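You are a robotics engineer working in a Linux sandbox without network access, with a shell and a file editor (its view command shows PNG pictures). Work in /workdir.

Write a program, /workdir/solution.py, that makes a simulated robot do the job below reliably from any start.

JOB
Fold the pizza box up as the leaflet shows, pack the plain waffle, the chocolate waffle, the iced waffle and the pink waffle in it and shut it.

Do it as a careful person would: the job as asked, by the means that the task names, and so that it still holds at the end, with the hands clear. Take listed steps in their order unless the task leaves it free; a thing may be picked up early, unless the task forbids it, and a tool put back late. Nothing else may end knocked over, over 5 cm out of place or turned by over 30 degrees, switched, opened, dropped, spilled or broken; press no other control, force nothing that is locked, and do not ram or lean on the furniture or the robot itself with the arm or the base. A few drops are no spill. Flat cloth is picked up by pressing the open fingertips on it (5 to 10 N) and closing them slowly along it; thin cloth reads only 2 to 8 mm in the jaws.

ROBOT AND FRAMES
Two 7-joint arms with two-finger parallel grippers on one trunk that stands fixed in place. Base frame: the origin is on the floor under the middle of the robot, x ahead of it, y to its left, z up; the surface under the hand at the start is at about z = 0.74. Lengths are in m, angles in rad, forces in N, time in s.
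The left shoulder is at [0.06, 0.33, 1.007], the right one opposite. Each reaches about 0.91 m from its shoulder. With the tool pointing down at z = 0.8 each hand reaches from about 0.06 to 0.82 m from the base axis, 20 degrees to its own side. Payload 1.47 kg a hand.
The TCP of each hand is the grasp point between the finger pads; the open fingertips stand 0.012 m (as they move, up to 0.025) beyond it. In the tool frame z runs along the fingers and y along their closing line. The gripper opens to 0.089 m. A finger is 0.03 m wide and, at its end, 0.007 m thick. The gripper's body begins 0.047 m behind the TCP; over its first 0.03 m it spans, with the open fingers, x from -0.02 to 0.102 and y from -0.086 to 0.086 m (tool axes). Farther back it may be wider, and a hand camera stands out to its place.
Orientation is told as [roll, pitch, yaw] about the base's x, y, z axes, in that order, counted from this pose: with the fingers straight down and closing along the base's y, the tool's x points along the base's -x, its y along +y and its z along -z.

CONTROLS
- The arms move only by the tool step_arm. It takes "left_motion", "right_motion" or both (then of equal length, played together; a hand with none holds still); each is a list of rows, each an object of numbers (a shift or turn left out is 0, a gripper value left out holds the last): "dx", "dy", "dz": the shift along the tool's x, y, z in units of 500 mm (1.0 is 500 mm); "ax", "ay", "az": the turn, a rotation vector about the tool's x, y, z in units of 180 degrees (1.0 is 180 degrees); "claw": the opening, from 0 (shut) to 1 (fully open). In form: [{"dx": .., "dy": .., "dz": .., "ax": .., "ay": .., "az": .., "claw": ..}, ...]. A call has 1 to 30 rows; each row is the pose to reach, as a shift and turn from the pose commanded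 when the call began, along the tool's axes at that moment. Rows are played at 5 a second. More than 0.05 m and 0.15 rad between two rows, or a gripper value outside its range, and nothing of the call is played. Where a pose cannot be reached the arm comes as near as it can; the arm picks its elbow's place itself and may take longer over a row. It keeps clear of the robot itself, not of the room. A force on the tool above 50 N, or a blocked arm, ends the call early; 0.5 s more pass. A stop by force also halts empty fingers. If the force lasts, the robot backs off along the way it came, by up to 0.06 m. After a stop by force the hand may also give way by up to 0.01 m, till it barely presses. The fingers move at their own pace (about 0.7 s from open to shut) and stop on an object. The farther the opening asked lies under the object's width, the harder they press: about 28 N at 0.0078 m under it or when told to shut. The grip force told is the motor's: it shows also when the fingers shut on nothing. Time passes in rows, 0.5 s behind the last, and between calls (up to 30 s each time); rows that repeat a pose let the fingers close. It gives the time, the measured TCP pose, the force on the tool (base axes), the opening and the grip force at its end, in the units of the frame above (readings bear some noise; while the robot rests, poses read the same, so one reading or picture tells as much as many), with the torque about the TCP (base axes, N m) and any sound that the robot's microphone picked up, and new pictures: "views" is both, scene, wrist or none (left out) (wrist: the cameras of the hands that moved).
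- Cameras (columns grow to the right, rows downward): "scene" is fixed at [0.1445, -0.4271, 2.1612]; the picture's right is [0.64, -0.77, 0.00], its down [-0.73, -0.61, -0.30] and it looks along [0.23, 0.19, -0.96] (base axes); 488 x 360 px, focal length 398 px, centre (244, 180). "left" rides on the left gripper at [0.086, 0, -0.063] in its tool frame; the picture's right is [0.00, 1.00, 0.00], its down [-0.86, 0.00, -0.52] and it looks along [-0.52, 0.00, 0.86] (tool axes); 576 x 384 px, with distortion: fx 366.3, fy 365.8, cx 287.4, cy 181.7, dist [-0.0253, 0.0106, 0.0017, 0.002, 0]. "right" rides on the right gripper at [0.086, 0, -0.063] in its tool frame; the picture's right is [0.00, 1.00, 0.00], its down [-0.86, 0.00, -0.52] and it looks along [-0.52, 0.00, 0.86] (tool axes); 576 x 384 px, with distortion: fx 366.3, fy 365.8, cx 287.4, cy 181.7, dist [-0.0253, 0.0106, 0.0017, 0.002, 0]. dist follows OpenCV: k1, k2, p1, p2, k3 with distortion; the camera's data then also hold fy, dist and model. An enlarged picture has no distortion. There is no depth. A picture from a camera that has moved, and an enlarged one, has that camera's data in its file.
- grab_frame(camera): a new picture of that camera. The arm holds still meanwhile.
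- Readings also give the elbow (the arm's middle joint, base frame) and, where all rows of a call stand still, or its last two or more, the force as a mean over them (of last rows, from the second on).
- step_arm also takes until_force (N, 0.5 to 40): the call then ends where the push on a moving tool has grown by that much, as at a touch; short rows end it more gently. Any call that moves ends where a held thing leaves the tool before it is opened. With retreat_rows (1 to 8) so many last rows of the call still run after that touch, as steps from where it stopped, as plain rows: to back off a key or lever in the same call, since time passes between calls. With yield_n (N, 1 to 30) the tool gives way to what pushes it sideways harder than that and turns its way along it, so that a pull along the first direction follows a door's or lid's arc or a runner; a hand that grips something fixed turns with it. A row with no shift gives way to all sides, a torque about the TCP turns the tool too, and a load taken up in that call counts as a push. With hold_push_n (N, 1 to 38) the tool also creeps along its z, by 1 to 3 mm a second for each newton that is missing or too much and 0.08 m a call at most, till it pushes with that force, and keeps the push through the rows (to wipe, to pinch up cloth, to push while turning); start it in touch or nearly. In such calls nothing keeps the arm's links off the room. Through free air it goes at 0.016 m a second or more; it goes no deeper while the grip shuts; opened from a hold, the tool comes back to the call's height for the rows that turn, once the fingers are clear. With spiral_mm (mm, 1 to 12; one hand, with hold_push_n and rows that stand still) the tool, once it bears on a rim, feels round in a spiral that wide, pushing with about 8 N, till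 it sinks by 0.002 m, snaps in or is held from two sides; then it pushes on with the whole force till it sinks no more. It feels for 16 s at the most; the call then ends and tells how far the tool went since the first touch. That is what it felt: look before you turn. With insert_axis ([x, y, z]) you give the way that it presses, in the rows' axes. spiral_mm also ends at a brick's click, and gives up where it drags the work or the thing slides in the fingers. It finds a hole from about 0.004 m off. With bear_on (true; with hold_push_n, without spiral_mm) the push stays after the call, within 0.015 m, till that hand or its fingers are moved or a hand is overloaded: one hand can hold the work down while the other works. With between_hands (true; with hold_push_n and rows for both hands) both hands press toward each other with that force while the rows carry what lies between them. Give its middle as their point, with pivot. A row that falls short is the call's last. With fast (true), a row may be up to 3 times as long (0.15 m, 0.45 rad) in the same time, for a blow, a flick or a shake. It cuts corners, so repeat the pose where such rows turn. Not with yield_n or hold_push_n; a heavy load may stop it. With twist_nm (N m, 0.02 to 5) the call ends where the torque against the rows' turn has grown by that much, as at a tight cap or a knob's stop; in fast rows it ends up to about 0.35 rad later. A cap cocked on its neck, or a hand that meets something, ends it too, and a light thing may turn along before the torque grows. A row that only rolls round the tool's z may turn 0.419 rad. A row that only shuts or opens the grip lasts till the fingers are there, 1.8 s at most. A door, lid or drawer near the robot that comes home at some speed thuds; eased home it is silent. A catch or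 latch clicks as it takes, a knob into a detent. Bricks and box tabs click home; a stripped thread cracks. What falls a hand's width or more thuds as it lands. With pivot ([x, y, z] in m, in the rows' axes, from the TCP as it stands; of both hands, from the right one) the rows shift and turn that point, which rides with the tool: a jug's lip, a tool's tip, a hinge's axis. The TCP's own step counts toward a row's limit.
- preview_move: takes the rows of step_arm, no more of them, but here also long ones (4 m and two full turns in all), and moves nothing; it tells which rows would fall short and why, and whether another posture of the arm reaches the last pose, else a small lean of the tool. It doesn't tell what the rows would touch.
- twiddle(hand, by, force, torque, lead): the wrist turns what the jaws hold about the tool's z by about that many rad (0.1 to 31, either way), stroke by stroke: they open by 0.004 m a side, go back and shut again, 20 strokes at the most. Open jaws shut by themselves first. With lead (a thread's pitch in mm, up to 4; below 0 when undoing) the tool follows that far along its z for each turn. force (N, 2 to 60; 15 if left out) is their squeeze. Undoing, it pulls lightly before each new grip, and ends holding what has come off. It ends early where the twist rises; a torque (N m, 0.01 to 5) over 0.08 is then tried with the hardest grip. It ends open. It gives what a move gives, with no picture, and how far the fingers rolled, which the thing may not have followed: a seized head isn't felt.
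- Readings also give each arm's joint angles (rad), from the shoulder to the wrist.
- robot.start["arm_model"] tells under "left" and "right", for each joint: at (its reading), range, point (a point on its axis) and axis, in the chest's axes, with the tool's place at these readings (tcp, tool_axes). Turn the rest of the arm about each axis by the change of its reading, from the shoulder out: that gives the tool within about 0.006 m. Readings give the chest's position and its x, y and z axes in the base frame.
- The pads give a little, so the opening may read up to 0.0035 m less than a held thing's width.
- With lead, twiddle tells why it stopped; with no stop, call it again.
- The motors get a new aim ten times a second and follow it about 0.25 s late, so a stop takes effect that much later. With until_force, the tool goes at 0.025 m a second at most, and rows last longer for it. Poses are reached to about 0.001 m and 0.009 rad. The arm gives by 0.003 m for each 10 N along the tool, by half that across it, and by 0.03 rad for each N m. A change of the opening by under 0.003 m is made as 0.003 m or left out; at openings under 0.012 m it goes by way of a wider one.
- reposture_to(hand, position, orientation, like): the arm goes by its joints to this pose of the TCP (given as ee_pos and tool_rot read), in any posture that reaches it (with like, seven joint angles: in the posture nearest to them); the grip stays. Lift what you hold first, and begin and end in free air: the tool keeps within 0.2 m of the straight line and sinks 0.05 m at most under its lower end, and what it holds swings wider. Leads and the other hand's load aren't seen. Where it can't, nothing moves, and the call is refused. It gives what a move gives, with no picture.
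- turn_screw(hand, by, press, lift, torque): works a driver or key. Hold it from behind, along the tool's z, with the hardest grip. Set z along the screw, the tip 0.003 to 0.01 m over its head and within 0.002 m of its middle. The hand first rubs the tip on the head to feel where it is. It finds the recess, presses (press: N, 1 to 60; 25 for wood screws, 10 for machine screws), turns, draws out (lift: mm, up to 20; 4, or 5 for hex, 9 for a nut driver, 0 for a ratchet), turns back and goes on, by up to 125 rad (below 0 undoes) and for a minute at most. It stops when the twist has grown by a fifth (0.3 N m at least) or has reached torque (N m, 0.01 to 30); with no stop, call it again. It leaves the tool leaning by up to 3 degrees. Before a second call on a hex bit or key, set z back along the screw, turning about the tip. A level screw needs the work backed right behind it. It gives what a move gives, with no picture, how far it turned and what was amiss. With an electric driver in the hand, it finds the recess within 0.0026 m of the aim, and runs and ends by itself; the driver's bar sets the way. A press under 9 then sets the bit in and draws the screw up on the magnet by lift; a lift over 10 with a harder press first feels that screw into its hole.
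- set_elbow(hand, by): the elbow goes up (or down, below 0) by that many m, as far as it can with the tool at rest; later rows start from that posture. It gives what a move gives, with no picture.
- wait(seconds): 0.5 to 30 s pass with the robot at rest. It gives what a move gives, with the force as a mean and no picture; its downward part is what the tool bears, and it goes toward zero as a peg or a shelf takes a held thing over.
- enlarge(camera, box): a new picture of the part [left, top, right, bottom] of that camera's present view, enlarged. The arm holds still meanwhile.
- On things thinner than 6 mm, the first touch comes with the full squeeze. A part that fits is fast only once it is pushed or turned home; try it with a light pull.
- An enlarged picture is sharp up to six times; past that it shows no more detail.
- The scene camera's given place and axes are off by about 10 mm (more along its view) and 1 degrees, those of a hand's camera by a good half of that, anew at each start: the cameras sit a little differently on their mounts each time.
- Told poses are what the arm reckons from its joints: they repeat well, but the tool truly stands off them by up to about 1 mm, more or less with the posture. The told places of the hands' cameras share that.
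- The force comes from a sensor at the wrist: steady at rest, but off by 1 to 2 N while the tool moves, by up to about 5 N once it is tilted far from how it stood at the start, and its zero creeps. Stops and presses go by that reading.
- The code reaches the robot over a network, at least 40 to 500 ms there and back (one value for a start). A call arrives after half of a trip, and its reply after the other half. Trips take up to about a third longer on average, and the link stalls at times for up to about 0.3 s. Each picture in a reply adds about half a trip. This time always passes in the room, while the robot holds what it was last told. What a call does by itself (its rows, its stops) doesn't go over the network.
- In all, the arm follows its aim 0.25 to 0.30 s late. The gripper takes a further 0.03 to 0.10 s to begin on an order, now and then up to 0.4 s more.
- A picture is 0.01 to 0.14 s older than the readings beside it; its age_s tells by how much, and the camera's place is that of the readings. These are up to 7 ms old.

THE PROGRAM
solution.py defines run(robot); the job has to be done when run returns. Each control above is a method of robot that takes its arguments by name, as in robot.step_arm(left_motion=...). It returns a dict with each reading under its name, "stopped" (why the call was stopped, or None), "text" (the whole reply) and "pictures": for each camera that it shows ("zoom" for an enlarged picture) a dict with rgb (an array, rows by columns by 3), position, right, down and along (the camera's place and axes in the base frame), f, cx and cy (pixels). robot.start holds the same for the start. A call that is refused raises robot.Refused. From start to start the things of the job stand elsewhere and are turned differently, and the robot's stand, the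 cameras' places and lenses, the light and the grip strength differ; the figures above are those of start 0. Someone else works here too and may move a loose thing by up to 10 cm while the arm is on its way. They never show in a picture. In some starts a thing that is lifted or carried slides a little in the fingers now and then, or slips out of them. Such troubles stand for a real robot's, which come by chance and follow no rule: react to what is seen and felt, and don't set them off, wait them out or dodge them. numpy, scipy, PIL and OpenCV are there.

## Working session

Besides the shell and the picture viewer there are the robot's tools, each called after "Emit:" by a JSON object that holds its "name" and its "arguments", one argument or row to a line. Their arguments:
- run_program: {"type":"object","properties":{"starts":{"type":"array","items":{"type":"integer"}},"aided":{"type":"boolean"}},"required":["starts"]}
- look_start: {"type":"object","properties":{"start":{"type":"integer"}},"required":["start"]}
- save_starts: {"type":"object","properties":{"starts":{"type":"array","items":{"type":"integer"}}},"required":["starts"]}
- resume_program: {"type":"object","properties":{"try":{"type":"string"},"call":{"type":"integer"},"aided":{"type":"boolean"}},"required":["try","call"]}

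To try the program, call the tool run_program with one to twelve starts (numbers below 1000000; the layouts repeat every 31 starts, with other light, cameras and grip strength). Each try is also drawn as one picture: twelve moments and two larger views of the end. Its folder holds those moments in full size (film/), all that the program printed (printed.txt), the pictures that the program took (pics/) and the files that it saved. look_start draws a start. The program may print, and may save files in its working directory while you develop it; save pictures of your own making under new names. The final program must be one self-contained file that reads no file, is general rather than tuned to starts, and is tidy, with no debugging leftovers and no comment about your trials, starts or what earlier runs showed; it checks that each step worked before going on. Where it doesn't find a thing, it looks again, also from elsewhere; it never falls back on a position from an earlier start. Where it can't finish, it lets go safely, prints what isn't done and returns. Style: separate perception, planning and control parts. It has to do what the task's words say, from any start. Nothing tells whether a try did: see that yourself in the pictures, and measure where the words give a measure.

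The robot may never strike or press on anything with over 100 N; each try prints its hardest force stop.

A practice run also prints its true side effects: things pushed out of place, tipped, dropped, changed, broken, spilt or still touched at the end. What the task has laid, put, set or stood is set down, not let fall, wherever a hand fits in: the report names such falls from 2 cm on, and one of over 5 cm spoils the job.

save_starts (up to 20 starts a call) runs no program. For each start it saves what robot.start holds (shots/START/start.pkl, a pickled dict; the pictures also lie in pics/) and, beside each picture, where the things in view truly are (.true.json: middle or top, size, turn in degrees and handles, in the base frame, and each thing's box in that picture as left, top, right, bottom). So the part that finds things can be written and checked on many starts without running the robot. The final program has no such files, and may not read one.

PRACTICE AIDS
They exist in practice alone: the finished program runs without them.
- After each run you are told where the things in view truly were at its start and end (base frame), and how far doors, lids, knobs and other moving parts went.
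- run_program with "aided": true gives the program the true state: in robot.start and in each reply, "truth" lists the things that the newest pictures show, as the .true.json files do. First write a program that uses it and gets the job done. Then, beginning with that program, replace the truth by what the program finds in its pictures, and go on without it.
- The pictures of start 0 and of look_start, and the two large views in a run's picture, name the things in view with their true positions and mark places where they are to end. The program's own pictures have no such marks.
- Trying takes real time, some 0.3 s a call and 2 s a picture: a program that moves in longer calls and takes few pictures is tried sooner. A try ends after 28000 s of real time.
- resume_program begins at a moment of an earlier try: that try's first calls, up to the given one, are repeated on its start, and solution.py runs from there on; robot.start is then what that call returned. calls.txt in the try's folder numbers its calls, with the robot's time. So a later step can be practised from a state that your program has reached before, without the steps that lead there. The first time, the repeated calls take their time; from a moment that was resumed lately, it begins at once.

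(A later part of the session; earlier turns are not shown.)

```bash
cd /workdir; cat src/c_perception.py
```

```text
# ====================================================================== perception

class View:
    """A picture and its camera. `mounts` holds each camera's mounting error: a shift and a turn in its own axes."""
    # Against the table's wood, as logarithms: green over red, blue over green, brightness.
    TINTS = {"wood": (0, 0, 0), "plain": (0.25, -0.58, 0.05), "chocolate": (0.2, 0.02, -0.84), "iced": (0.57, 0.14, 0.7),
             "pink": (0.15, 0.27, 0.4), "board": (0.52, 0.14, -0.23), "card": (0.4, -0.22, 0.41), "finger": (0.55, 0.2, -1.2)}

    def __init__(self, camera, picture, mounts):
        self.camera, self.mounts = camera, mounts
        self.rgb = np.asarray(picture["rgb"], np.float32)
        self.told_place = np.array(picture["position"]) * 1000
        self.told_axes = Rotation.from_matrix(np.column_stack([picture[key] for key in ("right", "down", "along")])).as_matrix()
        self.focal = vec(picture["f"], picture.get("fy", picture["f"]))
        self.centre = vec(picture["cx"], picture["cy"]) - 0.5
        self.lens = picture.get("dist", np.zeros(5))
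        red, green, blue = np.moveaxis(cv2.GaussianBlur(self.rgb, (0, 0), 0.8) + 1, 2, 0)
        self.wood = (green < 0.62 * red) & (green > 0.25 * red) & (blue > 0.55 * green) & (blue < green) & (red > 40)
        self.card = (green > 0.63 * red) & (green < 0.93 * red) & (blue > 0.42 * green) & (blue < 0.76 * green) & (red > 55)
        self.dark = np.maximum(red, green) < 55
        self.wood_colour = np.median(self.rgb[self.wood], axis=0) if self.wood.sum() > 1000 else vec(164, 84, 62)

    def project(self, points, mount=None):
        """The pixels of points in the robot's frame; far outside the picture for those out of sight."""
        mount = self.mounts[self.camera] if mount is None else mount
        seen = ((points - self.told_place) @ self.told_axes - mount[:3]) @ turn_by(mount[3:])
        depth = np.maximum(seen[..., 2], 1.0)
        x, y = np.clip(seen[..., 0] / depth, -3, 3), np.clip(seen[..., 1] / depth, -3, 3)
        k1, k2, p1, p2, k3 = self.lens
        square = np.minimum(x * x + y * y, 1.5)
        radial = 1 + square * (k1 + square * (k2 + square * k3))
        bent = np.stack([x * radial + 2 * p1 * x * y + p2 * (square + 2 * x * x),
                         y * radial + 2 * p2 * x * y + p1 * (square + 2 * y * y)], axis=-1)
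        return bent * self.focal + self.centre

    def inside(self, pixels, margin=0):
        size = vec(*self.rgb.shape[1::-1])
        return np.all((pixels >= margin) & (pixels <= size - 1 - margin), axis=-1)

    @staticmethod
    def sample(image, pixels):
        """The image's values at an array of pixels (rows, columns, 2); zero outside."""
        return cv2.remap(image.astype(np.float32), pixels.astype(np.float32), None, cv2.INTER_LINEAR)

    def silhouette(self, polygons):
        mask = np.zeros(self.rgb.shape[:2], np.uint8)
        for polygon in polygons:
            cv2.fillPoly(mask, [np.round(self.project(polygon) * 16).astype(np.int32)], 1, shift=4)
        return mask

    def cardness(self):
        """A mix of the colours that is zero on the wood and on grey, and grows with the share of card."""
        weights = np.cross(self.wood_colour, np.ones(3))
        return self.rgb @ (weights / weights[1]).astype(np.float32)

    def tints(self, grid, height):
        """For each known tint, the cells of a level plane that show it."""
        pixels = self.project(grid.points(height))
        colours = cv2.GaussianBlur(self.sample(cv2.GaussianBlur(self.rgb, (0, 0), 1), pixels), (0, 0), 2 / grid.cell)
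        red, green, blue = np.moveaxis(np.log((colours + 8) / (self.wood_colour + 8)), 2, 0)
        tint = np.dstack([green - red, blue - green, (red + green + blue) / 3])
        nearest = np.argmin([np.linalg.norm((tint - known) * (1, 1, 0.35), axis=2) for known in self.TINTS.values()], axis=0)
        return {name: (nearest == i) & self.inside(pixels) for i, name in enumerate(self.TINTS)}


@dataclass(frozen=True)
class Grid:
    """Square cells on a level plane: rows along x, columns along y."""
    x: float
    y: float
    rows: int
    columns: int
    cell: float

    @classmethod
    def around(cls, point, reach, cell):
        count = int(2 * reach / cell) + 1
        return cls(point[0] - reach, point[1] - reach, count, count, cell)

    def points(self, height=0.0):
        rows, columns = np.mgrid[:self.rows, :self.columns]
        return np.dstack([self.x + rows * self.cell, self.y + columns * self.cell, np.full(rows.shape, TABLE_Z + height)])

    def index(self, points):
        return (points[..., :2] - (self.x, self.y)) / self.cell

    def lookup(self, image, points):
        rows, columns = np.moveaxis(np.round(self.index(points)).astype(int), -1, 0)
        return image[np.clip(rows, 0, self.rows - 1), np.clip(columns, 0, self.columns - 1)]

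    def mask(self, polygons):
        mask = np.zeros((self.rows, self.columns), np.uint8)
        for polygon in polygons:
            cv2.fillPoly(mask, [np.round(self.index(polygon)[:, ::-1] * 16).astype(np.int32)], 1, shift=4)
        return mask


TABLE_GRID = Grid(100.0, -950.0, 276, 426, 4.0)


def best_match(grid, layers, pattern, reach, turns, within=np.inf):
    """The frame in which the stamps `pattern(grid, frame)` agree best with the layers, and the share that agrees.

    With `within`, only frames that near to the grid's middle count.
    """
    stamp_grid = Grid.around(ZERO, round(reach / grid.cell) * grid.cell, grid.cell)
    cells = grid.points()
    allowed = np.linalg.norm(cells - cells.mean(axis=(0, 1)), axis=2) <= within
    best = (-np.inf, None)
    for turn in turns:
        stamps = np.array(pattern(stamp_grid, Frame(0, 0, turn)), np.float32)
        score = sum(cv2.filter2D(layer.astype(np.float32), -1, stamp, borderType=cv2.BORDER_CONSTANT) for layer, stamp in zip(layers, stamps))
        score = np.where(allowed, score / stamps.clip(0).sum(), -np.inf)
        place = np.unravel_index(np.argmax(score), score.shape)
        if score[place] > best[0]:
            best = (score[place], Frame(*cells[place][:2], turn))
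    return best[1], best[0]


def search_box(views, folds, turns):
    """Roughly where the box is, from the patch that it covers on the table."""
    evidence = np.zeros((TABLE_GRID.rows, TABLE_GRID.columns), np.float32)
    for view in views:
        pixels = view.project(TABLE_GRID.points())
        evidence += view.sample(view.card, pixels) - view.sample(view.wood, pixels)
    polygons = faces(folds)

    def pattern(grid, frame):
        mask = grid.mask([frame.outer(polygon) for polygon in polygons])
        return [1.7 * mask - 0.7 * ndimage.binary_dilation(mask, iterations=10)]

    return best_match(TABLE_GRID, [np.clip(evidence, -1, 1)], pattern, 460, turns)


class Rim:
    """Points of the box's outline in one view, and where the picture shows them."""
    SAMPLES = {name: along_outline(panel.outline, 5.0) for name, panel in PANELS.items()}

    def __init__(self, view, frame, folds, search):
        self.view = view
        placed = placements(folds)
        mask = view.silhouette([frame.outer(polygon) for polygon in faces(folds)])
        found = [self._outer_points(name, frame, placed[name], mask, side) for name in PANELS for side in (1, -1)]
        self.names, self.flat, pixels, self.normals = (np.concatenate(part) for part in zip(*found))
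        self.expected = self.names
        shift, clear = self._edges(pixels, search) if len(pixels) else (np.zeros(0), np.zeros(0, bool))
        self.targets = (pixels + self.normals * shift[:, None])[clear]
        self.names, self.flat, self.normals = self.names[clear], self.flat[clear], self.normals[clear]

    def _outer_points(self, name, frame, placement, mask, side):
        def shown(flat):
            return self.view.project(frame.outer(flat @ placement[0].T + placement[1]))

        points, directions = self.SAMPLES[name]
        under, over = at_height(points, 0), at_height(points, CARD)
        tangents = shown(at_height(points + directions, CARD)) - shown(over)
        normals = side * tangents[:, ::-1] * (1, -1) / (np.linalg.norm(tangents, axis=1, keepdims=True) + 1e-9)
        flat = np.where((((shown(over) - shown(under)) * normals).sum(axis=1) > 0)[:, None], over, under)
        pixels = shown(flat)
        covered = self.view.sample(mask, pixels[:, None] + normals[:, None] * vec(-3, 1.8, 5)[:, None])
        keep = (covered[:, 0] > 0.9) & (covered[:, 1] < 0.4) & (covered[:, 2] < 0.1) & self.view.inside(pixels, 8)
        return np.full(keep.sum(), name, object), flat[keep], pixels[keep], normals[keep]

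    def _edges(self, pixels, search):
        """How far along each normal the card ends, and whether that edge is clear to see."""
        view, gap = self.view, 6
        offsets = np.arange(-search - gap / 2, search + gap / 2 + 0.1, 0.5)
        path = pixels[:, None] + self.normals[:, None] * offsets[:, None]
        level = view.sample(view.cardness(), path)
        card = view.sample(view.card, path)
        backdrop = view.sample(~view.card & ~view.dark, path)
        inner, outer = level[:, :-2 * gap], level[:, 2 * gap:]
        clear = (card[:, :-2 * gap] > 0.5) & (backdrop[:, 2 * gap:] > 0.5) & (inner > 1.8 * outer)
        slope = level[:, gap - 2:-gap - 2] - level[:, gap + 2:2 - gap]
        best = np.argmax(slope * clear * (1 - 0.3 * np.abs(offsets[gap:-gap]) / search), axis=1)
        rows = np.arange(len(pixels))
        window = level[rows[:, None], best[:, None] + np.arange(2 * gap + 1)]
        share = np.clip((window - window[:, -1:]) / np.maximum(window[:, :1] - window[:, -1:], 1e-3), 0, 1)
        return offsets[best] + 0.5 * (share.sum(axis=1) - 0.5), clear[rows, best]

    def misses(self, frame, placed, mount):
        points = np.empty_like(self.flat)
        for name in set(self.names):
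            own = self.names == name
            points[own] = self.flat[own] @ placed[name][0].T + placed[name][1]
        return ((self.view.project(frame.outer(points), mount) - self.targets) * self.normals).sum(axis=1)


@dataclass(frozen=True)
class Sighting:
    """Where the box stands, how it is folded, and how well that fits the pictures."""
    frame: Frame
    folds: dict
    agreement: float
    doubt: float


def fit_box(views, frame, folds, loose=(), cameras=(), searches=(14, 7, 3, 2)):
    """Fits the box's outline to the views: its frame, the `loose` creases and the mounts of `cameras`."""
    mounts, expected = views[0].mounts, dict(folds)
    spread = np.r_[50, 50, 10, np.full(len(loose), 8.0), np.tile(vec(6, 6, 8, 0.7, 0.7, 0.7), len(cameras))]
    prior = np.r_[frame.x, frame.y, frame.turn, [expected.get(name, 0.0) for name in loose], np.zeros(6 * len(cameras))]
    values = np.r_[prior[:3 + len(loose)], np.ravel([mounts[camera] for camera in cameras])]

    def unpack(values):
        own = dict(zip(cameras, values[3 + len(loose):].reshape(-1, 6)))
        return Frame(*values[:3]), {**expected, **dict(zip(loose, values[3:]))}, {**mounts, **own}

    def misses(values):
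        frame, folds, trial = unpack(values)
        placed = placements(folds)
        return np.concatenate([rim.misses(frame, placed, trial[rim.view.camera]) for rim in rims])

    for search in searches:
        frame, folds, _ = unpack(values)
        rims = [Rim(view, frame, folds, search) for view in views]
        for _ in range(4):
            miss = misses(values)
            slopes = np.column_stack([(misses(values + step) - miss) * 1e3 for step in np.diag(spread * 1e-3)])
            weights = 0.25 / (1 + (miss / (0.25 * search)) ** 2) ** 2
            normal = slopes.T @ (slopes * weights[:, None]) + np.eye(len(values))
            values = values - spread * np.linalg.solve(normal, slopes.T @ (weights * miss) + (values - prior) / spread)
        mounts.update(unpack(values)[2])
    doubt = np.sqrt(np.diag(np.linalg.inv(normal))[:3]) * spread[:3] * (1, 1, 3.0)
    agreement = (np.abs(misses(values)) < 1.2).sum() / max(1, sum(len(rim.expected) for rim in rims))
    return Sighting(*unpack(values)[:2], agreement, doubt.max())


def likeliest(views, frame, guesses):
    """Of several sets of crease angles, the one whose outline takes in the most card and the least wood."""
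    def score(folds):
        polygons = [frame.outer(polygon) for polygon in faces(folds)]
        return sum(int((view.silhouette(polygons) * (view.card.astype(int) - view.wood)).sum()) for view in views)

    return guesses[int(np.argmax([score(folds) - 3 * rank for rank, folds in enumerate(guesses)]))]


def search_waffle(view, name, grid, floor):
    """Roughly where a waffle lies, by its colours, and how well they fit."""
    tints = view.tints(grid, floor + WAFFLE_HEIGHT / 2)

    def pattern(grid, frame):
        whole, bare, around = (grid.mask([frame.outer(rectangle(*size))]).astype(float) for size in (
            (WAFFLE_WIDTH, WAFFLE_LENGTH), (WAFFLE_WIDTH, 18, 30), (WAFFLE_WIDTH + 24, WAFFLE_LENGTH + 24)))
        coated = whole if name == "plain" else whole - bare
        return [1.6 * coated - 0.6 * around, (whole - coated) - 0.3 * (around - whole)]

    return best_match(grid, [tints[name], tints["plain"]], pattern, 66, range(0, 180 if name == "plain" else 360, 9))


def fit_waffle(view, frame, floor):
    """Refines a waffle's frame by the ribs on its top; also tells how plainly they show there."""
    grid = Grid.around(frame.origin, 62, 1.0)
    level = np.log(view.sample(view.rgb.mean(axis=2), view.project(grid.points(floor + WAFFLE_HEIGHT))) + 8)
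    detail = cv2.GaussianBlur(level, (0, 0), 1) - cv2.GaussianBlur(level, (0, 0), 5)
    detail /= np.sqrt(cv2.GaussianBlur(detail ** 2, (0, 0), 5) + 0.03 ** 2)

    def pattern(grid, frame):
        u, v, _ = np.moveaxis(frame.inner(grid.points()), 2, 0)
        on_top = (np.abs(u) < WAFFLE_WIDTH / 2 - 1) & (np.abs(v) < WAFFLE_LENGTH / 2 - 1)
        return [-(np.cos(2 * np.pi * u / 16.0) + np.cos(2 * np.pi * v / 14.8)) * on_top]

    return best_match(grid, [detail], pattern, 48, frame.turn + np.arange(-10, 10.1, 1), within=7)


class Room:
    """The table and what else stands on it, as signed distances on TABLE_GRID."""

    def __init__(self, views, box):
        grid = TABLE_GRID
        wood = np.zeros((grid.rows, grid.columns), bool)
        for view in views:
            shown = (view.sample(view.wood, view.project(grid.points())) > 0.5) & ~view.tints(grid, 0)["board"]
            wood |= ndimage.binary_opening(shown, iterations=2)
        blank = ndimage.binary_dilation(grid.mask([box.frame.outer(polygon) for polygon in faces(box.folds)]), iterations=2)
        parts, _ = ndimage.label(wood | blank)
        wood &= parts == grid.lookup(parts, box.frame.origin)
        cells = grid.points()[wood][:, :2].astype(np.float32)
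        table = grid.mask([cv2.convexHull(cells)[:, 0]]) > 0
        self.right_end = float(cells[:, 1].min())
        self.within_table = -self._distance(table)
        self.board, self.board_match = self.search_board(views, grid)
        self.place_board(self.board)
        tall = ndimage.binary_opening(table & ~wood & ~blank & (self.from_board > 22), iterations=4)
        self.from_stand = self._distance(np.maximum.accumulate(tall, axis=0))

    @staticmethod
    def search_board(views, grid):
        """The waffles' board: a dark grey rectangle with wood around it."""
        tints = [view.tints(grid, BOARD_HEIGHT) for view in views]
        grey, wood = (np.clip(sum(tint[name].astype(int) - tint[other] for tint in tints), 0, 1)
                      for name, other in (("board", "wood"), ("wood", "board")))

        def pattern(grid, frame):
            inner, whole, around = (grid.mask([frame.outer(rectangle(BOARD_WIDTH + more, BOARD_LENGTH + more))]).astype(float)
                                    for more in (-40, 0, 40))
            return [2 * whole - inner - around, around - 2 * whole]

        return best_match(grid, [grey, wood], pattern, 192, range(0, 180, 4))

    def place_board(self, frame):
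        self.board = frame
        self.from_board = self._distance(TABLE_GRID.mask([frame.outer(rectangle(BOARD_WIDTH, BOARD_LENGTH))]) > 0)

    def clearance(self, points):
        """How far each point stays from the board with its waffles, from the leaning stand and from the table's right end."""
        height = points[..., 2] - TABLE_Z
        return np.minimum.reduce([np.maximum(TABLE_GRID.lookup(self.from_board, points), height - 30) - 8,
                                  TABLE_GRID.lookup(self.from_stand, points) + 0.45 * height - 15, points[..., 1] - self.right_end - 15])

    @staticmethod
    def _distance(mask):
        if not mask.any():
            return np.full(mask.shape, 1000.0)
        return (ndimage.distance_transform_edt(~mask) - ndimage.distance_transform_edt(mask)) * TABLE_GRID.cell
```

```bash
cd /workdir; sed -n 1,290p src/d_planning.py
```

```text
# ======================================================================== planning

SHOULDER = {"left": vec(60, 330, 1007), "right": vec(60, -330, 1007)}
TIP, TIP_HALF_WIDTH, TIP_HALF_THICKNESS = 25.3, 15.5, 6.3
TIP_MIDDLE = vec(0, 0, TIP)
EYE = vec(86, 0, -63)
EYE_AXES = np.column_stack([V, unit([-0.856, 0, -0.517]), unit([-0.517, 0, 0.856])])


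def hand_parts(gap):
    """The hand as boxes in tool axes: (lowest corner, highest corner)."""
    half, tip = gap / 2, fingertip(gap)
    parts = [((-14, -52 - 0.39 * gap, -70), (14, 52 + 0.39 * gap, tip - 60)),
             ((-38, -52, -160), (38, 52, -47)), ((-57, -16, -120), (-33, 16, -80)),
             ((76, -18, -97), (111, 18, -64)), ((38, -10, -125), (90, 10, -90)), ((-48, -48, -300), (48, 48, -160))]
    for thickness, start, end in ((6.3, 8, 0), (13, 46, 8), (36, 60, 46)):
        parts += [((-15.5, half, tip - start), (15.5, half + thickness, tip - end)),
                  ((-15.5, -half - thickness, tip - start), (15.5, -half, tip - end))]
    return np.array(parts, float)


def hand_points(way, spacing):
    """Points all over the hand."""
    clouds = [np.stack(np.meshgrid(*[np.linspace(a, b, int(np.ceil((b - a) / spacing)) + 1) for a, b in zip(low, high)]), -1).reshape(-1, 3)
              for low, high in hand_parts(way.gap)]
    return np.concatenate(clouds) @ way.axes.T + way.tcp


def spare_reach(hand, tcp, along):
    """By how much the wrist stays within the span that the arm can give it."""
    flange = tcp - 247 * along - SHOULDER[hand]
    axial = (flange * along).sum(axis=-1)
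    radial = np.sqrt(np.maximum((flange ** 2).sum(axis=-1) - axial ** 2, 0))
    span = np.hypot(axial, radial - 76)
    return np.minimum(640 - span, span - 170)


def viewing(eye, target, top, gap=0.0):
    """The way that has the hand's camera at `eye`, looking at `target` with `top` upward in the picture."""
    along = unit(target - eye)
    down = unit(along * (top @ along) - top)
    return Way(eye, np.column_stack([np.cross(down, along), down, along]) @ EYE_AXES.T, EYE, gap)


def watching(hand, target, top, height=380.0, aside=ZERO, gap=0.0):
    """The hand's camera above `target`, or as nearly above it as the arm allows."""
    homeward = unit((SHOULDER[hand] - target) * (1, 1, 0))
    ways = [viewing(target + aside + UP * height + homeward * back, target, top, gap) for back in range(0, 500, 30)]
    return next((way for way in ways if spare_reach(hand, way.tcp, way.axes[:, 2]) > 25), ways[-1])


def resting(hand):
    return viewing(vec(400, SIDE[hand] * 440, TABLE_Z + 500), vec(560, SIDE[hand] * 320, TABLE_Z), U)


def lean_and_roll(hand, way):
    """The tool's lean as a rotation vector, and how far its camera is turned from pointing away from the shoulder."""
    across = np.cross(-UP, way.axes[:, 2])
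    sine = np.linalg.norm(across)
    lean = across / max(sine, 1e-9) * np.degrees(np.arctan2(sine, -way.axes[2, 2]))
    return lean, wrap(angle_of(turn_by(-lean) @ way.axes[:, 0]) - angle_of(way.tcp - SHOULDER[hand]))


def route(hand, here, goal, height):
    """Up to `height` over the table, across and down, with the wrist rolling the way that its stops allow."""
    start, end = (way.about(ZERO).lifted(max(0.0, TABLE_Z + height - way.tcp[2])) for way in (here, goal))
    (first_lean, first_roll), (last_lean, last_roll) = lean_and_roll(hand, start), lean_and_roll(hand, end)
    count = int(max(abs(last_roll - first_roll) / 40, np.linalg.norm(end.point - start.point) / 220)) + 1
    ways = [start]
    for share in np.arange(1, count + 1) / count:
        way = start.toward(end, share)
        camera_side = vec(*heading(angle_of(way.point - SHOULDER[hand]) + first_roll + (last_roll - first_roll) * share), 0)
        ways.append(way.but(axes=turn_by(first_lean + (last_lean - first_lean) * share) @ tool_axes(-UP, camera_side)))
    return ways + [goal]


@dataclass(frozen=True)
class Stroke:
    """Ways for one or both hands, played in rows of `step` mm."""
    ways: dict
    step: float


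@dataclass(frozen=True)
class Step:
    """One fold: `worker` plays the strokes while the other hand pins the box down with `grip`."""
    name: str
    worker: str
    grip: Way
    strokes: list
    result: dict


def pin(hand, u, v, press, lean):
    """The fingertip pressed on the card, with the hand leaning to its own side and so out of the way."""
    toward = V * SIDE[hand]
    if lean > 36:
        return Way(vec(u, v, CARD), leaning(lean, toward, -toward), vec(-TIP_HALF_WIDTH, 0, TIP), force=UP * press)
    return Way(vec(u, v, CARD), leaning(lean, toward, U), vec(0, -SIDE[hand] * TIP_HALF_THICKNESS, TIP), force=UP * press)


class Hinged:
    """Ways for the narrow side of the right hand's shut fingers at a panel that is hinged on the table."""
    YIELD_MOMENT = 330.0

    def __init__(self, crease, outward, width, camera_side, dodge=0):
        self.crease, self.outward, self.width = vec(*crease, 0), outward, width
        self.axes = turn_by(U * dodge) @ leaning(1, outward, camera_side)
        self.tip = vec(-(outward @ camera_side) * TIP_HALF_WIDTH, TIP_HALF_THICKNESS * (dodge > 0), TIP)

    def way(self, out, height, outward_force=0.0, upward_force=0.0):
        return Way(self.crease + self.outward * out + UP * height, self.axes, self.tip,
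                   force=self.outward * outward_force + UP * upward_force)

    def arc(self, angle, radius, aside, edgewise=0.0, bending=0.0):
        along, across = heading(angle), heading(angle - 90)
        return self.way(*(radius * along + aside * across + (0, CARD / 2)), *(edgewise * along + bending * across))

    def meet(self, press):
        """Down to the table beside the cut edge, and hard against that edge."""
        edge = self.width
        return [self.way(edge + 6, 0), self.way(edge + 6, 0, 0, 3), self.way(edge, 0, 2, 3),
                self.way(edge, 0, press / 2, 3), self.way(edge, 0.3, press, 2)]

    def lift(self, press):
        """Takes the edge up by friction, far enough for the finger to get under it afterwards."""
        bending = self.YIELD_MOMENT / self.width
        return [self.arc(angle, self.width, 1.2, press, bending * min(angle / 18, 1)) for angle in (4, 10, 18, 27, 36, 45)]

    def leave(self):
        return self.way(self.width + 6, self.width * 0.71)

    def on_face(self, angle, load):
        radius = self.width * np.interp(angle, (90, 120), (0.68, 0.88))
        return self.arc(angle, radius, CARD / 2, 0, load * np.interp(angle, (135, 140, 146, 155), (200, 400, 800, 1100)) / radius)

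    def sweep(self, top):
        """From under the edge over to `top`, well past where the crease is to come to rest."""
        ways = [self.way(self.width - 2, 3)]
        for angle in (30, 45, 60, 75):
            cos, sin = heading(angle)
            ways.append(self.way(self.width * cos + 1.5 * sin, self.width * (sin - 0.3), 0.8 * self.YIELD_MOMENT / self.width))
        return ways + [self.on_face(angle, 1) for angle in (90, 105, 120, 135, 140, 146, 155, top) if 90 <= angle <= top]

    def retreat(self, top):
        return [self.on_face(angle, 0) for angle in (140, 120, 105, 90) if angle < top] + [self.way(self.width + 6, 30)]


def raise_panel(name, grip, lifted, swept, press, top, rest):
    def stroke(ways, step):
        return Stroke({"right": ways}, step)

    return Step(name, "right", grip, [
        stroke([lifted.way(lifted.width + 6, 70), lifted.way(lifted.width + 6, 5)], 30), stroke(lifted.meet(press), 4),
        stroke(lifted.lift(press), 3), stroke([lifted.leave()], 5), stroke([swept.way(swept.width + 6, 3)], 30),
        stroke(swept.sweep(top), 6), stroke(swept.retreat(top) + [swept.way(swept.width + 6, 70)], 14)], {name: rest})


SIGN = {"far": 1, "near": -1}


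def side_step(which, lean):
    s = SIGN[which]
    step = raise_panel(which + " side", pin("left", 0, 50, 32, lean), Hinged((s * HALF_WIDTH, 25), s * U, WALL, U, 8),
                       Hinged((s * HALF_WIDTH, -40), s * U, WALL, U, 8), 20, 166, 90)
    return replace(step, result={**step.result, which + " front ear": -41, which + " back ear": -41})


def wing_step(which, lean):
    s = SIGN[which]
    return raise_panel(which + " wing", pin("left", 0, -220, 27, lean), Hinged((s * LID_HALF_WIDTH, -255), s * U, WING, U, 8),
                       Hinged((s * LID_HALF_WIDTH, -300), s * U, WING, U, 8), 19, 172, 95)


def flap_step(lean):
    flap = Hinged((0, FLAP_CREASE), -V, 39, -V)
    return raise_panel("flap", pin("left", 0, -220, 27, lean), flap, flap, 19, 76, 40)


def ear_step(which, end, lean):
    """Swings an ear in round its upright crease, and then sets the side that it hangs on upright again."""
    s, t = SIGN[which], 1 if end == "front" else -1
    worker = "left" if t > 0 else "right"
    grip = pin("right", 0, -70, 25, 28) if t > 0 else pin("left", 0, 15, 25, 26)
    axes = leaning(lean, unit([-1, t, 0]), U)
    finger = np.array([(x, y, z) for x in (-15.5, 15.5) for y, z in ((-8, 0), (8, 0), (-8, -30), (8, -30))]) @ axes.T

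    def pushing(angle, clear=0):
        cos, sin = heading(angle)
        along, normal = vec(-s * sin, t * cos, 0), vec(s * cos, t * sin, 0)
        weights = np.exp(-(finger @ normal) / 4)
        contact = vec(s * 103, t * EAR_CREASE, 22) + 38 * along + (CARD / 2 + clear) * normal
        return Way(contact - weights @ finger / weights.sum() * (1, 1, 0), axes, TIP_MIDDLE)

    def stroke(ways, step):
        return Stroke({worker: ways}, step)

    start = pushing(-45, 14)
    back = [pushing(angle) for angle in (141, 114, 87, 60)]
    strokes = [stroke([start.lifted(50), start], 30), stroke([pushing(angle) for angle in (*range(-45, 91, 15), 105, 126, 147, 168, 168)], 8),
               stroke(back + [back[-1].lifted(50)], 15)]
    if t > 0:
        nudge = Way(vec(s * (HALF_WIDTH - 3 + TIP_HALF_WIDTH), 70, 31), axes, TIP_MIDDLE)
        beside = nudge.shifted(s * U * 28)
        strokes += [stroke([beside.lifted(40), beside], 30), stroke([nudge, nudge], 6), stroke([beside, beside.lifted(40)], 30)]
    return Step(f"{which} {end} ear", worker, grip, strokes, {f"{which} {end} ear": 90})


def front_point(wall, top, inner, radius, aside):
    """(v, z) of a point on the inner wall, `radius` from its crease, for those three crease angles."""
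    angle = wall + top + inner
    return vec(HALF_LENGTH, CARD / 2) + WALL * heading(wall) + WALL_TOP * heading(wall + top) + radius * heading(angle) + aside * heading(angle - 90)


def front_step(sideways=0):
    """Stands the front wall up, rolls its inner wall over the ears and presses the tabs into their slots."""
    grip = pin("right", 0, -75, 36, 32)

    def finger(place, edge, force=(0, 0), lean=1):
        axes = turn_by(-V * sideways) @ leaning(lean, V, -V)
        return Way(vec(0, *place), axes, vec(edge * TIP_HALF_WIDTH, 0, TIP), force=vec(0, *force))

    def stroke(ways, step):
        return Stroke({"left": ways}, step)

    def lifting(angle):
        top = min(angle / 2, 14 - max(angle - 28, 0) * 0.15)
        return finger(front_point(0, top, angle - top, INNER_WALL, 1.2), 1, 18 * heading(angle) + 6.6 * min(angle / 30, 1) * heading(angle - 90))

    def under(wall, top, inner):
        place = front_point(wall, top, inner, 45, 1.5) - 10 * heading(max(wall + top + inner, 72))
        return finger((place[0], max(place[1], 14)), 1, vec(2.5, -1.5) * (wall > 0), 20)

    def on(wall, top, inner, radius, press, lean, edge, direction):
        return finger(front_point(wall, top, inner, radius, 1.5), edge, press * heading(direction), lean)

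    def on_top(height, press=0):
        return finger((101, height), 0, (0, press), 0)

    edge = INNER_CREASE + INNER_WALL
    return Step("front wall", "left", grip, [
        stroke([finger((edge + 6, 70), 1), finger((edge + 6, 5), 1)], 30),
        stroke([finger((edge + 6, 0), 1), finger((edge + 6, 0), 1, (0, 3)), finger((edge, 0), 1, (2, 3)),
                finger((edge, 0), 1, (9, 3)), finger((edge, 0.3), 1, (18, 2))], 4),
        stroke([lifting(angle) for angle in (4, 10, 18, 28, 38, 48, 58)], 3),
        stroke([finger((edge + 2, 34), 1), finger((edge + 6, 20), 1, lean=20), finger((edge + 6, 14), 1, lean=20)], 8),
        stroke([under(0, 0, 22), under(8, 5, 31), under(18, 7, 36), under(30, 7, 38)], 5),
        stroke([on(48, 8, 38, 36, 2.5, 25, 1, 10), on(70, 8, 38, 36, 2.5, 25, 1, 20), on(91, 9, 38, 36, 3.5, 25, 1, 30)], 7),
        stroke([on(91, 14, 49, 5.5, 14, 25, -1, 64), on(91, 20, 44, 5.5, 22, 25, -1, 65)], 3),
        stroke([on(91, 35, 36, 5.5, 20, 25, -1, 72), on(91, 50, 34, 5.5, 16, 22, -1, 85),
                on(91, 70, 33, 6, 14, 18, -1, 90), on(91, 88, 33, 7, 13, 14, -1, 90)], 2),
        stroke([on(91, 95, 40, 13, 11, 8, -1, 100), on(91, 98, 50, 22, 9, 2, -1, 118), on(91, 98, 58, 32, 6, -3, -1, 135),
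                finger((80, 5), -1, (-6, 1), -5)], 3),
        stroke([finger((v, 5.5), -1, (-press, -0.25 * press), -5) for v, press in ((82, 12), (84, 17), (88, 21), (93, 23), (97, 23))], 2),
        stroke([finger((95, 5.5), -1, lean=-5), finger((90, 15), -1, lean=0), finger((90, 60), -1, lean=0), on_top(60)], 10),
        stroke([on_top(51.5), on_top(51.5, 20)], 3),
        stroke([on_top(52), on_top(75)], 10)], {"front wall": 90, "wall top": 90, "inner wall": 90})


def lid_point(wall, lid, radius, aside):
    """A point on the lid's middle line, `radius` from its crease, for those two crease angles."""
    place = vec(-HALF_LENGTH, CARD / 2) + WALL * heading(180 - wall) + radius * heading(180 - wall - lid) + aside * heading(270 - wall - lid)
    return vec(0, *place)


def on_flap(wall, lid, gap=0.0, back=0.0, pull=0.0, lean=None):
    """The jaws round the flap, which serves as the lid's handle."""
    axes = leaning(-20 + 0.68 * (wall + lid) if lean is None else lean, V, U)
    return Way(lid_point(wall, lid, LID_LENGTH, 0), axes, vec(0, 0, 34 + back), gap, vec(0, *(-pull * heading(180 - wall - lid))))


def lid_step(lay_flat):
    """Creases the back wall by standing the lid up; then lays it flat for the wings, or leaves it leaning back."""
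    grip = pin("left", 0, 15, 20, 26)

    def stroke(ways, step=15):
        return Stroke({"right": ways}, step)

    strokes = [stroke([on_flap(0, 0, 49, 80), on_flap(0, 0, 49, 40)], 30), stroke([on_flap(0, 0, 49), on_flap(0, 0), on_flap(0, 0), on_flap(0, 0)]),
               stroke([on_flap(wall, lid, pull=2) for wall, lid in ((4, 3), (10, 7), (20, 8), (30, 7))]
                      + [on_flap(wall, 5, pull=1) for wall in (45, 60, 75, 92, 92)])]
    if lay_flat:
        strokes.append(stroke([on_flap(wall, 0) for wall in (75, 60, 45, 30, 15)] + [on_flap(0, 0, lean=-5), on_flap(0, 0, lean=8)], 25))
        strokes.append(stroke([on_flap(0, 0, 44, lean=0), on_flap(0, 0, 49, lean=0), on_flap(0, 0, 49, 70, lean=0)]))
        return Step("back wall", "right", grip, strokes, {"flap": 57})
    strokes += [stroke([on_flap(wall, 0) for wall in (75, 60, 45, 35)], 25), stroke([on_flap(35, 0, 44), on_flap(35, 0, 49), on_flap(35, 0, 49, 60)])]
    return Step("lid", "right", grip, strokes, {"back wall": 28})


def shut_step(lid_rest, sideways):
```

```bash
cd /workdir; sed -n 290,530p src/d_planning.py
```

```text
def shut_step(lid_rest, sideways):
    """The right hand pushes the lid over, against the left as a stop; the left then tucks the flap in."""
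    def tilted(lean, camera_side):
        return turn_by(-V * sideways) @ leaning(lean, V, camera_side)

    def pusher(point, lean, force=ZERO):
        return Way(point, leaning(lean, V, U), vec(0, -TIP_HALF_THICKNESS, TIP), force=force)

    def over(lid, radius):
        return pusher(lid_point(91, lid, radius, 1.5), -45, vec(0, *(1.5 * heading(180 - lid))))

    def stop(v, height=42):
        return Way(vec(0, v, height), leaning(42, V, U), vec(0, TIP_HALF_THICKNESS, TIP))

    def tucking(ajar, radius, press=0):
        return Way(lid_point(90, 90 - ajar, radius, -20), tilted(21 - ajar, U), vec(0, -30, fingertip(60)), 60, vec(0, *(press * heading(ajar))))

    def pressing(ajar, press=0):
        return Way(lid_point(90, 90 - ajar, 160, 1.5), tilted(-8 - ajar, U), vec(0, 34, fingertip(60)), 60, UP * press)

    def backed(ways, step):
        return Stroke({"left": ways, "right": [behind.but(force=-0.8 * way.force * (1, 1, 0)) for way in ways]}, step)

    outside = lid_point(lid_rest, 0, LID_LENGTH, 0) - 30 * V
    behind = pusher(vec(0, -HALF_LENGTH - CARD / 2, 35), -50)
    return Step("shut", "right", None, [
        Stroke({"left": [stop(115, 110), stop(115), stop(109)]}, 20),
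        Stroke({"right": [pusher(outside + UP * 70, -20), pusher(outside, -30), pusher(outside - UP * 35, -45)]}, 30),
        Stroke({"right": [pusher(lid_point(lid_rest - 6, 0, 182, 1.5), -45)] + [pusher(lid_point(wall, lid, 180, 1.5), -45) for wall, lid in (
            (lid_rest + 5, 3), (50, 4), (65, 6), (80, 8)) if wall > lid_rest]}, 12),
        Stroke({"right": [over(12, 170), over(25, 140), over(35, 110), over(45, 90), over(52, 75), over(58, 70)]}, 10),
        Stroke({"left": [stop(140), stop(150, 200)]}, 40),
        Stroke({"left": [tucking(45, 235).lifted(30), tucking(45, 235)]}, 40),
        Stroke({"left": [tucking(35, 232), tucking(25, 232)]}, 12),
        Stroke({"right": [pusher(vec(0, v, z), -50) for v, z in ((-100, 100), (-135, 60), (-125, 35))] + [behind]}, 15),
        backed([tucking(15, 232)], 12),
        backed([tucking(14, 215, 1), tucking(14, 206, 4), tucking(14, 200, 6), tucking(11, 200, 6), tucking(8, 200, 5), tucking(8, 212)], 3),
        backed([pressing(8), pressing(4, 1), pressing(0, 2)], 5),
        backed([pressing(0).lifted(60)], 12),
        Stroke({"right": [behind.shifted(-30 * V), behind.shifted(vec(0, -70, 110))]}, 30)],
        {"back wall": 90, "lid": 90, "flap": 90})


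def grasp(floor, lean, flip, endwise=False):
    """The jaws round a waffle, in its own frame; the hand leans away from its camera."""
    camera_side, width = (flip * U, WAFFLE_LENGTH) if endwise else (flip * V, WAFFLE_WIDTH)
    slant = np.sin(np.radians(lean))
    return Way(camera_side * 18 * slant + UP * (floor + 3 + TIP_HALF_WIDTH * slant), leaning(lean, -camera_side, camera_side),
               vec(0, 0, fingertip(width - 4)), width)


def slots(turn):
    """Four places for waffles in the box; the two that are far from the left shoulder come first."""
    return [Frame(0, -2, turn).place(Frame(u, v, 0)) for v in (-44, 44) for u in (36.5, -36.5)]


def packing_step(turn, lean):
    ways = [slot.carry(grasp(CARD, min(lean, 10) if i > 1 else lean, -1)).shifted(-UP * TABLE_Z) for i, slot in enumerate(slots(turn))]
    return Step("packing", "left", None, [Stroke({"left": ways}, 30)], {})


# Each stage lists the forms in which it can be done, the best first.
FOLDING = [*([side_step(which, lean) for lean in (30, 36)] for which in SIGN),
           *([ear_step(which, "front", lean) for lean in (0, 12)] for which in SIGN),
           [front_step()],
           *([ear_step(which, "back", 0)] for which in SIGN),
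           [flap_step(lean) for lean in (26, 35, 45, 52)],
           [lid_step(True)],
           *([wing_step(which, lean) for lean in (30, 36, 45, 52)] for which in SIGN),
           [lid_step(False)]]
PACKING = [packing_step(turn, lean) for lean in (0, 10, 20) for turn in (0, 90)]
SHUTTING = [shut_step(28, sideways) for sideways in (0, 10)]


def dragging(lean):
    """The right hand's open fingers pressed on the base."""
    return Way(vec(0, -10, CARD), leaning(lean, -U, U), vec(-np.sign(lean) * TIP_HALF_WIDTH, 0, fingertip(FULL_GAP)), FULL_GAP, UP * 20)


class Stands:
    """Many frames at once, in which the box could stand."""

    def __init__(self, frames):
        self.frames = frames
        self.origins = np.array([frame.origin for frame in frames])[:, None]
        self.axes = np.array([frame.axes.T for frame in frames])

    def outer(self, points):
        return np.asarray(points) @ self.axes + self.origins

    def spare_reach(self, hand, ways):
        return spare_reach(hand, self.outer([way.tcp for way in ways]), np.array([way.axes[:, 2] for way in ways]) @ self.axes).min(axis=1)


def rim_points(folds):
    return np.concatenate([np.linspace(start, end, 8) for polygon in faces(folds)[::2] for start, end in zip(polygon, np.roll(polygon, 1, axis=0))])


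def lowest_points(points):
    """The lowest point in each small column, leaving out those over the middle of the box."""
    points = points[(np.abs(points[:, 0]) > 90) | (points[:, 1] > 95) | (points[:, 1] < -340)]
    points = points[np.argsort(points[:, 2])]
    return points[np.unique(np.round(points[:, :2] / 15), axis=0, return_index=True)[1]]


class Arranger:
    """Chooses the form of each step and where the box should stand for it, with as few drags as will do."""
    DRAG_COST = 3.0

    def __init__(self, room, stages):
        self.room, self.stages = room, stages
        self.folds = list(itertools.accumulate((forms[0].result for forms in stages), lambda a, b: {**a, **b}, initial={}))
        near = TABLE_GRID.points()[room.within_table > 0][:, 0].min()
        self.stands = Stands([Frame(*values) for values in itertools.product(
            np.arange(near + 85, near + 330, 16), np.arange(-420, 180, 20), np.arange(-35, 36, 7))])
        self.prospects = self._prospects(self.stands, 0)

    def margins(self, step, folds, stands):
        """By how much the step keeps within reach, clear of the room and on the table, at each stand."""
        ways = {hand: [way for stroke in step.strokes for way in stroke.ways.get(hand, ())] for hand in HANDS}
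        ways[OTHER[step.worker]] += [step.grip] if step.grip else []
        every = ways["left"] + ways["right"]
        swept = lowest_points(np.concatenate([rim_points(folds)] + [hand_points(way, 200) for way in every]))
        borne = [ZERO, -95 * V, step.grip.point if step.grip else ZERO]
        low = [ZERO] + [way.point for way in every if way.point[2] < 1]
        return np.min([stands.spare_reach(hand, ways[hand]) - 10 for hand in HANDS if ways[hand]] + [
            self.room.clearance(stands.outer(swept)).min(axis=1),
            (TABLE_GRID.lookup(self.room.within_table, stands.outer(borne)) - (75, 35, 25)).min(axis=1),
            np.abs(TABLE_GRID.lookup(self.room.within_table, stands.outer(low))).min(axis=1) * 2 - 8], axis=0)

    def _costs(self, stage, stands):
        margins = np.array([self.margins(step, self.folds[stage], stands) for step in self.stages[stage]])
        return np.clip(15 - margins, 0, None) / 10 + np.clip(-margins, 0, None) + 0.3 * np.arange(len(margins))[:, None]

    def _prospects(self, stands, first, known=None):
        """For each stage, the least cost of it and all later ones if the box stands so when it begins."""
        prospects = {len(self.stages): np.zeros(len(stands.frames))}
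        for stage in reversed(range(first, len(self.stages))):
            elsewhere = (known or prospects)[stage + 1].min() + self.DRAG_COST
            prospects[stage] = self._costs(stage, stands).min(axis=0) + np.minimum(prospects[stage + 1], elsewhere)
        return prospects

    def form(self, stage, frame):
        return self.stages[stage][int(np.argmin(self._costs(stage, Stands([frame]))))]

    def drag(self, stage, frame, folds):
        """The right hand's ways that bring the box to a better stand, or None if it stands well enough."""
        staying = self._prospects(Stands([frame]), stage, self.prospects)[stage][0]
        costs = self.prospects[stage] + self.DRAG_COST + [np.dot(frame.apart(goal), (0.003, 0.01)) for goal in self.stands.frames]
        outline = lowest_points(rim_points(folds))
        for i in np.argsort(costs)[:400]:
            if costs[i] >= staying:
                break
            path = Stands([frame.toward(self.stands.frames[i], share) for share in np.linspace(0, 1, 9)])
            clearances = self.room.clearance(path.outer(outline)).min(axis=1)
            grips = [grip for grip in map(dragging, (0, 18, -18)) if path.spare_reach("right", [grip]).min() > 12]
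            if grips and clearances.min() >= min(clearances[0], clearances[-1], 0) - 3:
                return [stand.carry(grips[0]) for stand in path.frames]
        return None


@dataclass(frozen=True)
class Waffle:
    frame: Frame
    floor: float


@dataclass(frozen=True)
class Carry:
    """How to take a waffle (see grasp), and where to set it down."""
    lean: float
    flip: int
    endwise: bool
    goal: Waffle


class Packer:
    """Chooses how the left hand takes each waffle and where it puts it."""
    APPROACH, RELEASE = 14.0, 6.0

    def __init__(self, room, box, waffles):
        self.room, self.box, self.waffles = room, box, waffles

    def headroom(self, points, name):
        """How far the points keep from the box's walls, its lid and the other waffles."""
        blocks = [(self.box.place(Frame(u, v, 0)), half) for u, v, half in (
            (101.5, 0, (2, 107, 50)), (-101.5, 0, (2, 107, 50)), (0, 103, (102, 5, 51)), (0, -104, (102, 2, 50)), (0, -250, (102, 110, 150)))]
        blocks += [(waffle.frame, (WAFFLE_WIDTH / 2, WAFFLE_LENGTH / 2, waffle.floor + WAFFLE_HEIGHT))
                   for other, waffle in self.waffles.items() if other != name]
        return min((np.abs(frame.inner(points)) - half).max(axis=1).min() for frame, half in blocks)

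    def strain(self, name, waffle, lean, flip, endwise, spread):
        """The cost of that grasp at that place, with the jaws `spread` wider; infinite where it can't be done."""
        way = waffle.frame.carry(grasp(waffle.floor, lean, flip, endwise))
        reach = min(spare_reach("left", way.tcp + UP * height, way.axes[:, 2]) for height in (0, 80))
        roll = abs(lean_and_roll("left", way)[1])
        if reach < 4 or roll > 125:
            return np.inf
        points = hand_points(way.but(gap=min(way.gap + spread, FULL_GAP)), 13)
        points = points[points[:, 2] < TABLE_Z + 260]
        room = min(self.headroom(points, name), (TABLE_GRID.lookup(self.room.from_stand, points) + 0.45 * (points[:, 2] - TABLE_Z)).min() - 10)
        return lean / 30 + max(0, roll - 90) / 30 + max(0, 15 - reach) / 10 + max(0, 2 - room) ** 2 if room > -2.5 else np.inf

    def takes(self, name, leans, endwise):
        """The ways in which that waffle can be taken: (cost, lean, flip)."""
        options = [(self.strain(name, self.waffles[name], lean, flip, endwise, self.APPROACH), lean, flip) for lean in leans for flip in (1, -1)]
        return sorted(option for option in options if option[0] < np.inf)

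    def plan(self, names, free):
        """The carry for the first of the waffles, with the `free` slots (box frame) shared out best among them all."""
        goals, leans = [Waffle(self.box.place(slot), CARD) for slot in free], (0, 10, 20, 30)
        puts = [{lean: self.strain(names[0], goal, lean, -1, False, self.RELEASE) for lean in leans} for goal in goals]
        table = []
        for name in names:
            takes = self.takes(name, leans, False)
            table.append([min([(cost + put[lean], Carry(lean, flip, False, goal)) for cost, lean, flip in takes]
                              + [(min(20 + min(put.values()), 100), None)], key=lambda option: option[0]) for goal, put in zip(goals, puts)])
        order = min(itertools.permutations(range(len(goals))), key=lambda order: sum(row[i][0] for row, i in zip(table, order)))
        return min(sum(row[i][0] for row, i in zip(table, order)), 1000), table[0][order[0]][1]

    def relay(self, name):
        """A carry to a free spot on the table, from where the waffle can be taken in any way."""
        takes = sorted((cost + 2 * endwise, lean, flip, endwise) for endwise in (False, True)
                       for cost, lean, flip in self.takes(name, (0, 10, 20, 30, 38, 45), endwise))
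        if not takes:
            raise Trouble(f"the hand can't get at the {name} waffle")
        _, lean, flip, endwise = takes[0]
        room, start = self.room, self.waffles[name].frame.origin
        spots = TABLE_GRID.points()[::6, ::6][np.minimum.reduce([room.within_table, room.from_board, room.from_stand])[::6, ::6] > 65]
        for spot in sorted(spots, key=lambda spot: np.linalg.norm(spot - start)):
            outward = spot - SHOULDER["left"]
            if not 300 < np.linalg.norm(outward[:2]) < 660 or self.headroom(spot[None], name) < 90 or np.abs(self.box.inner(spot)).max() < 110:
                continue
            goal = Waffle(Frame(*spot[:2], angle_of(outward) + (180 if endwise else 90)), 0.0)
            if (self.strain(name, goal, lean, -1, endwise, self.APPROACH) < np.inf
                    and min(self.strain(name, goal, 0, flip, False, self.APPROACH) for flip in (1, -1)) < 1):
                return Carry(lean, flip, endwise, goal)
        raise Trouble(f"there is no free spot for the {name} waffle")
```

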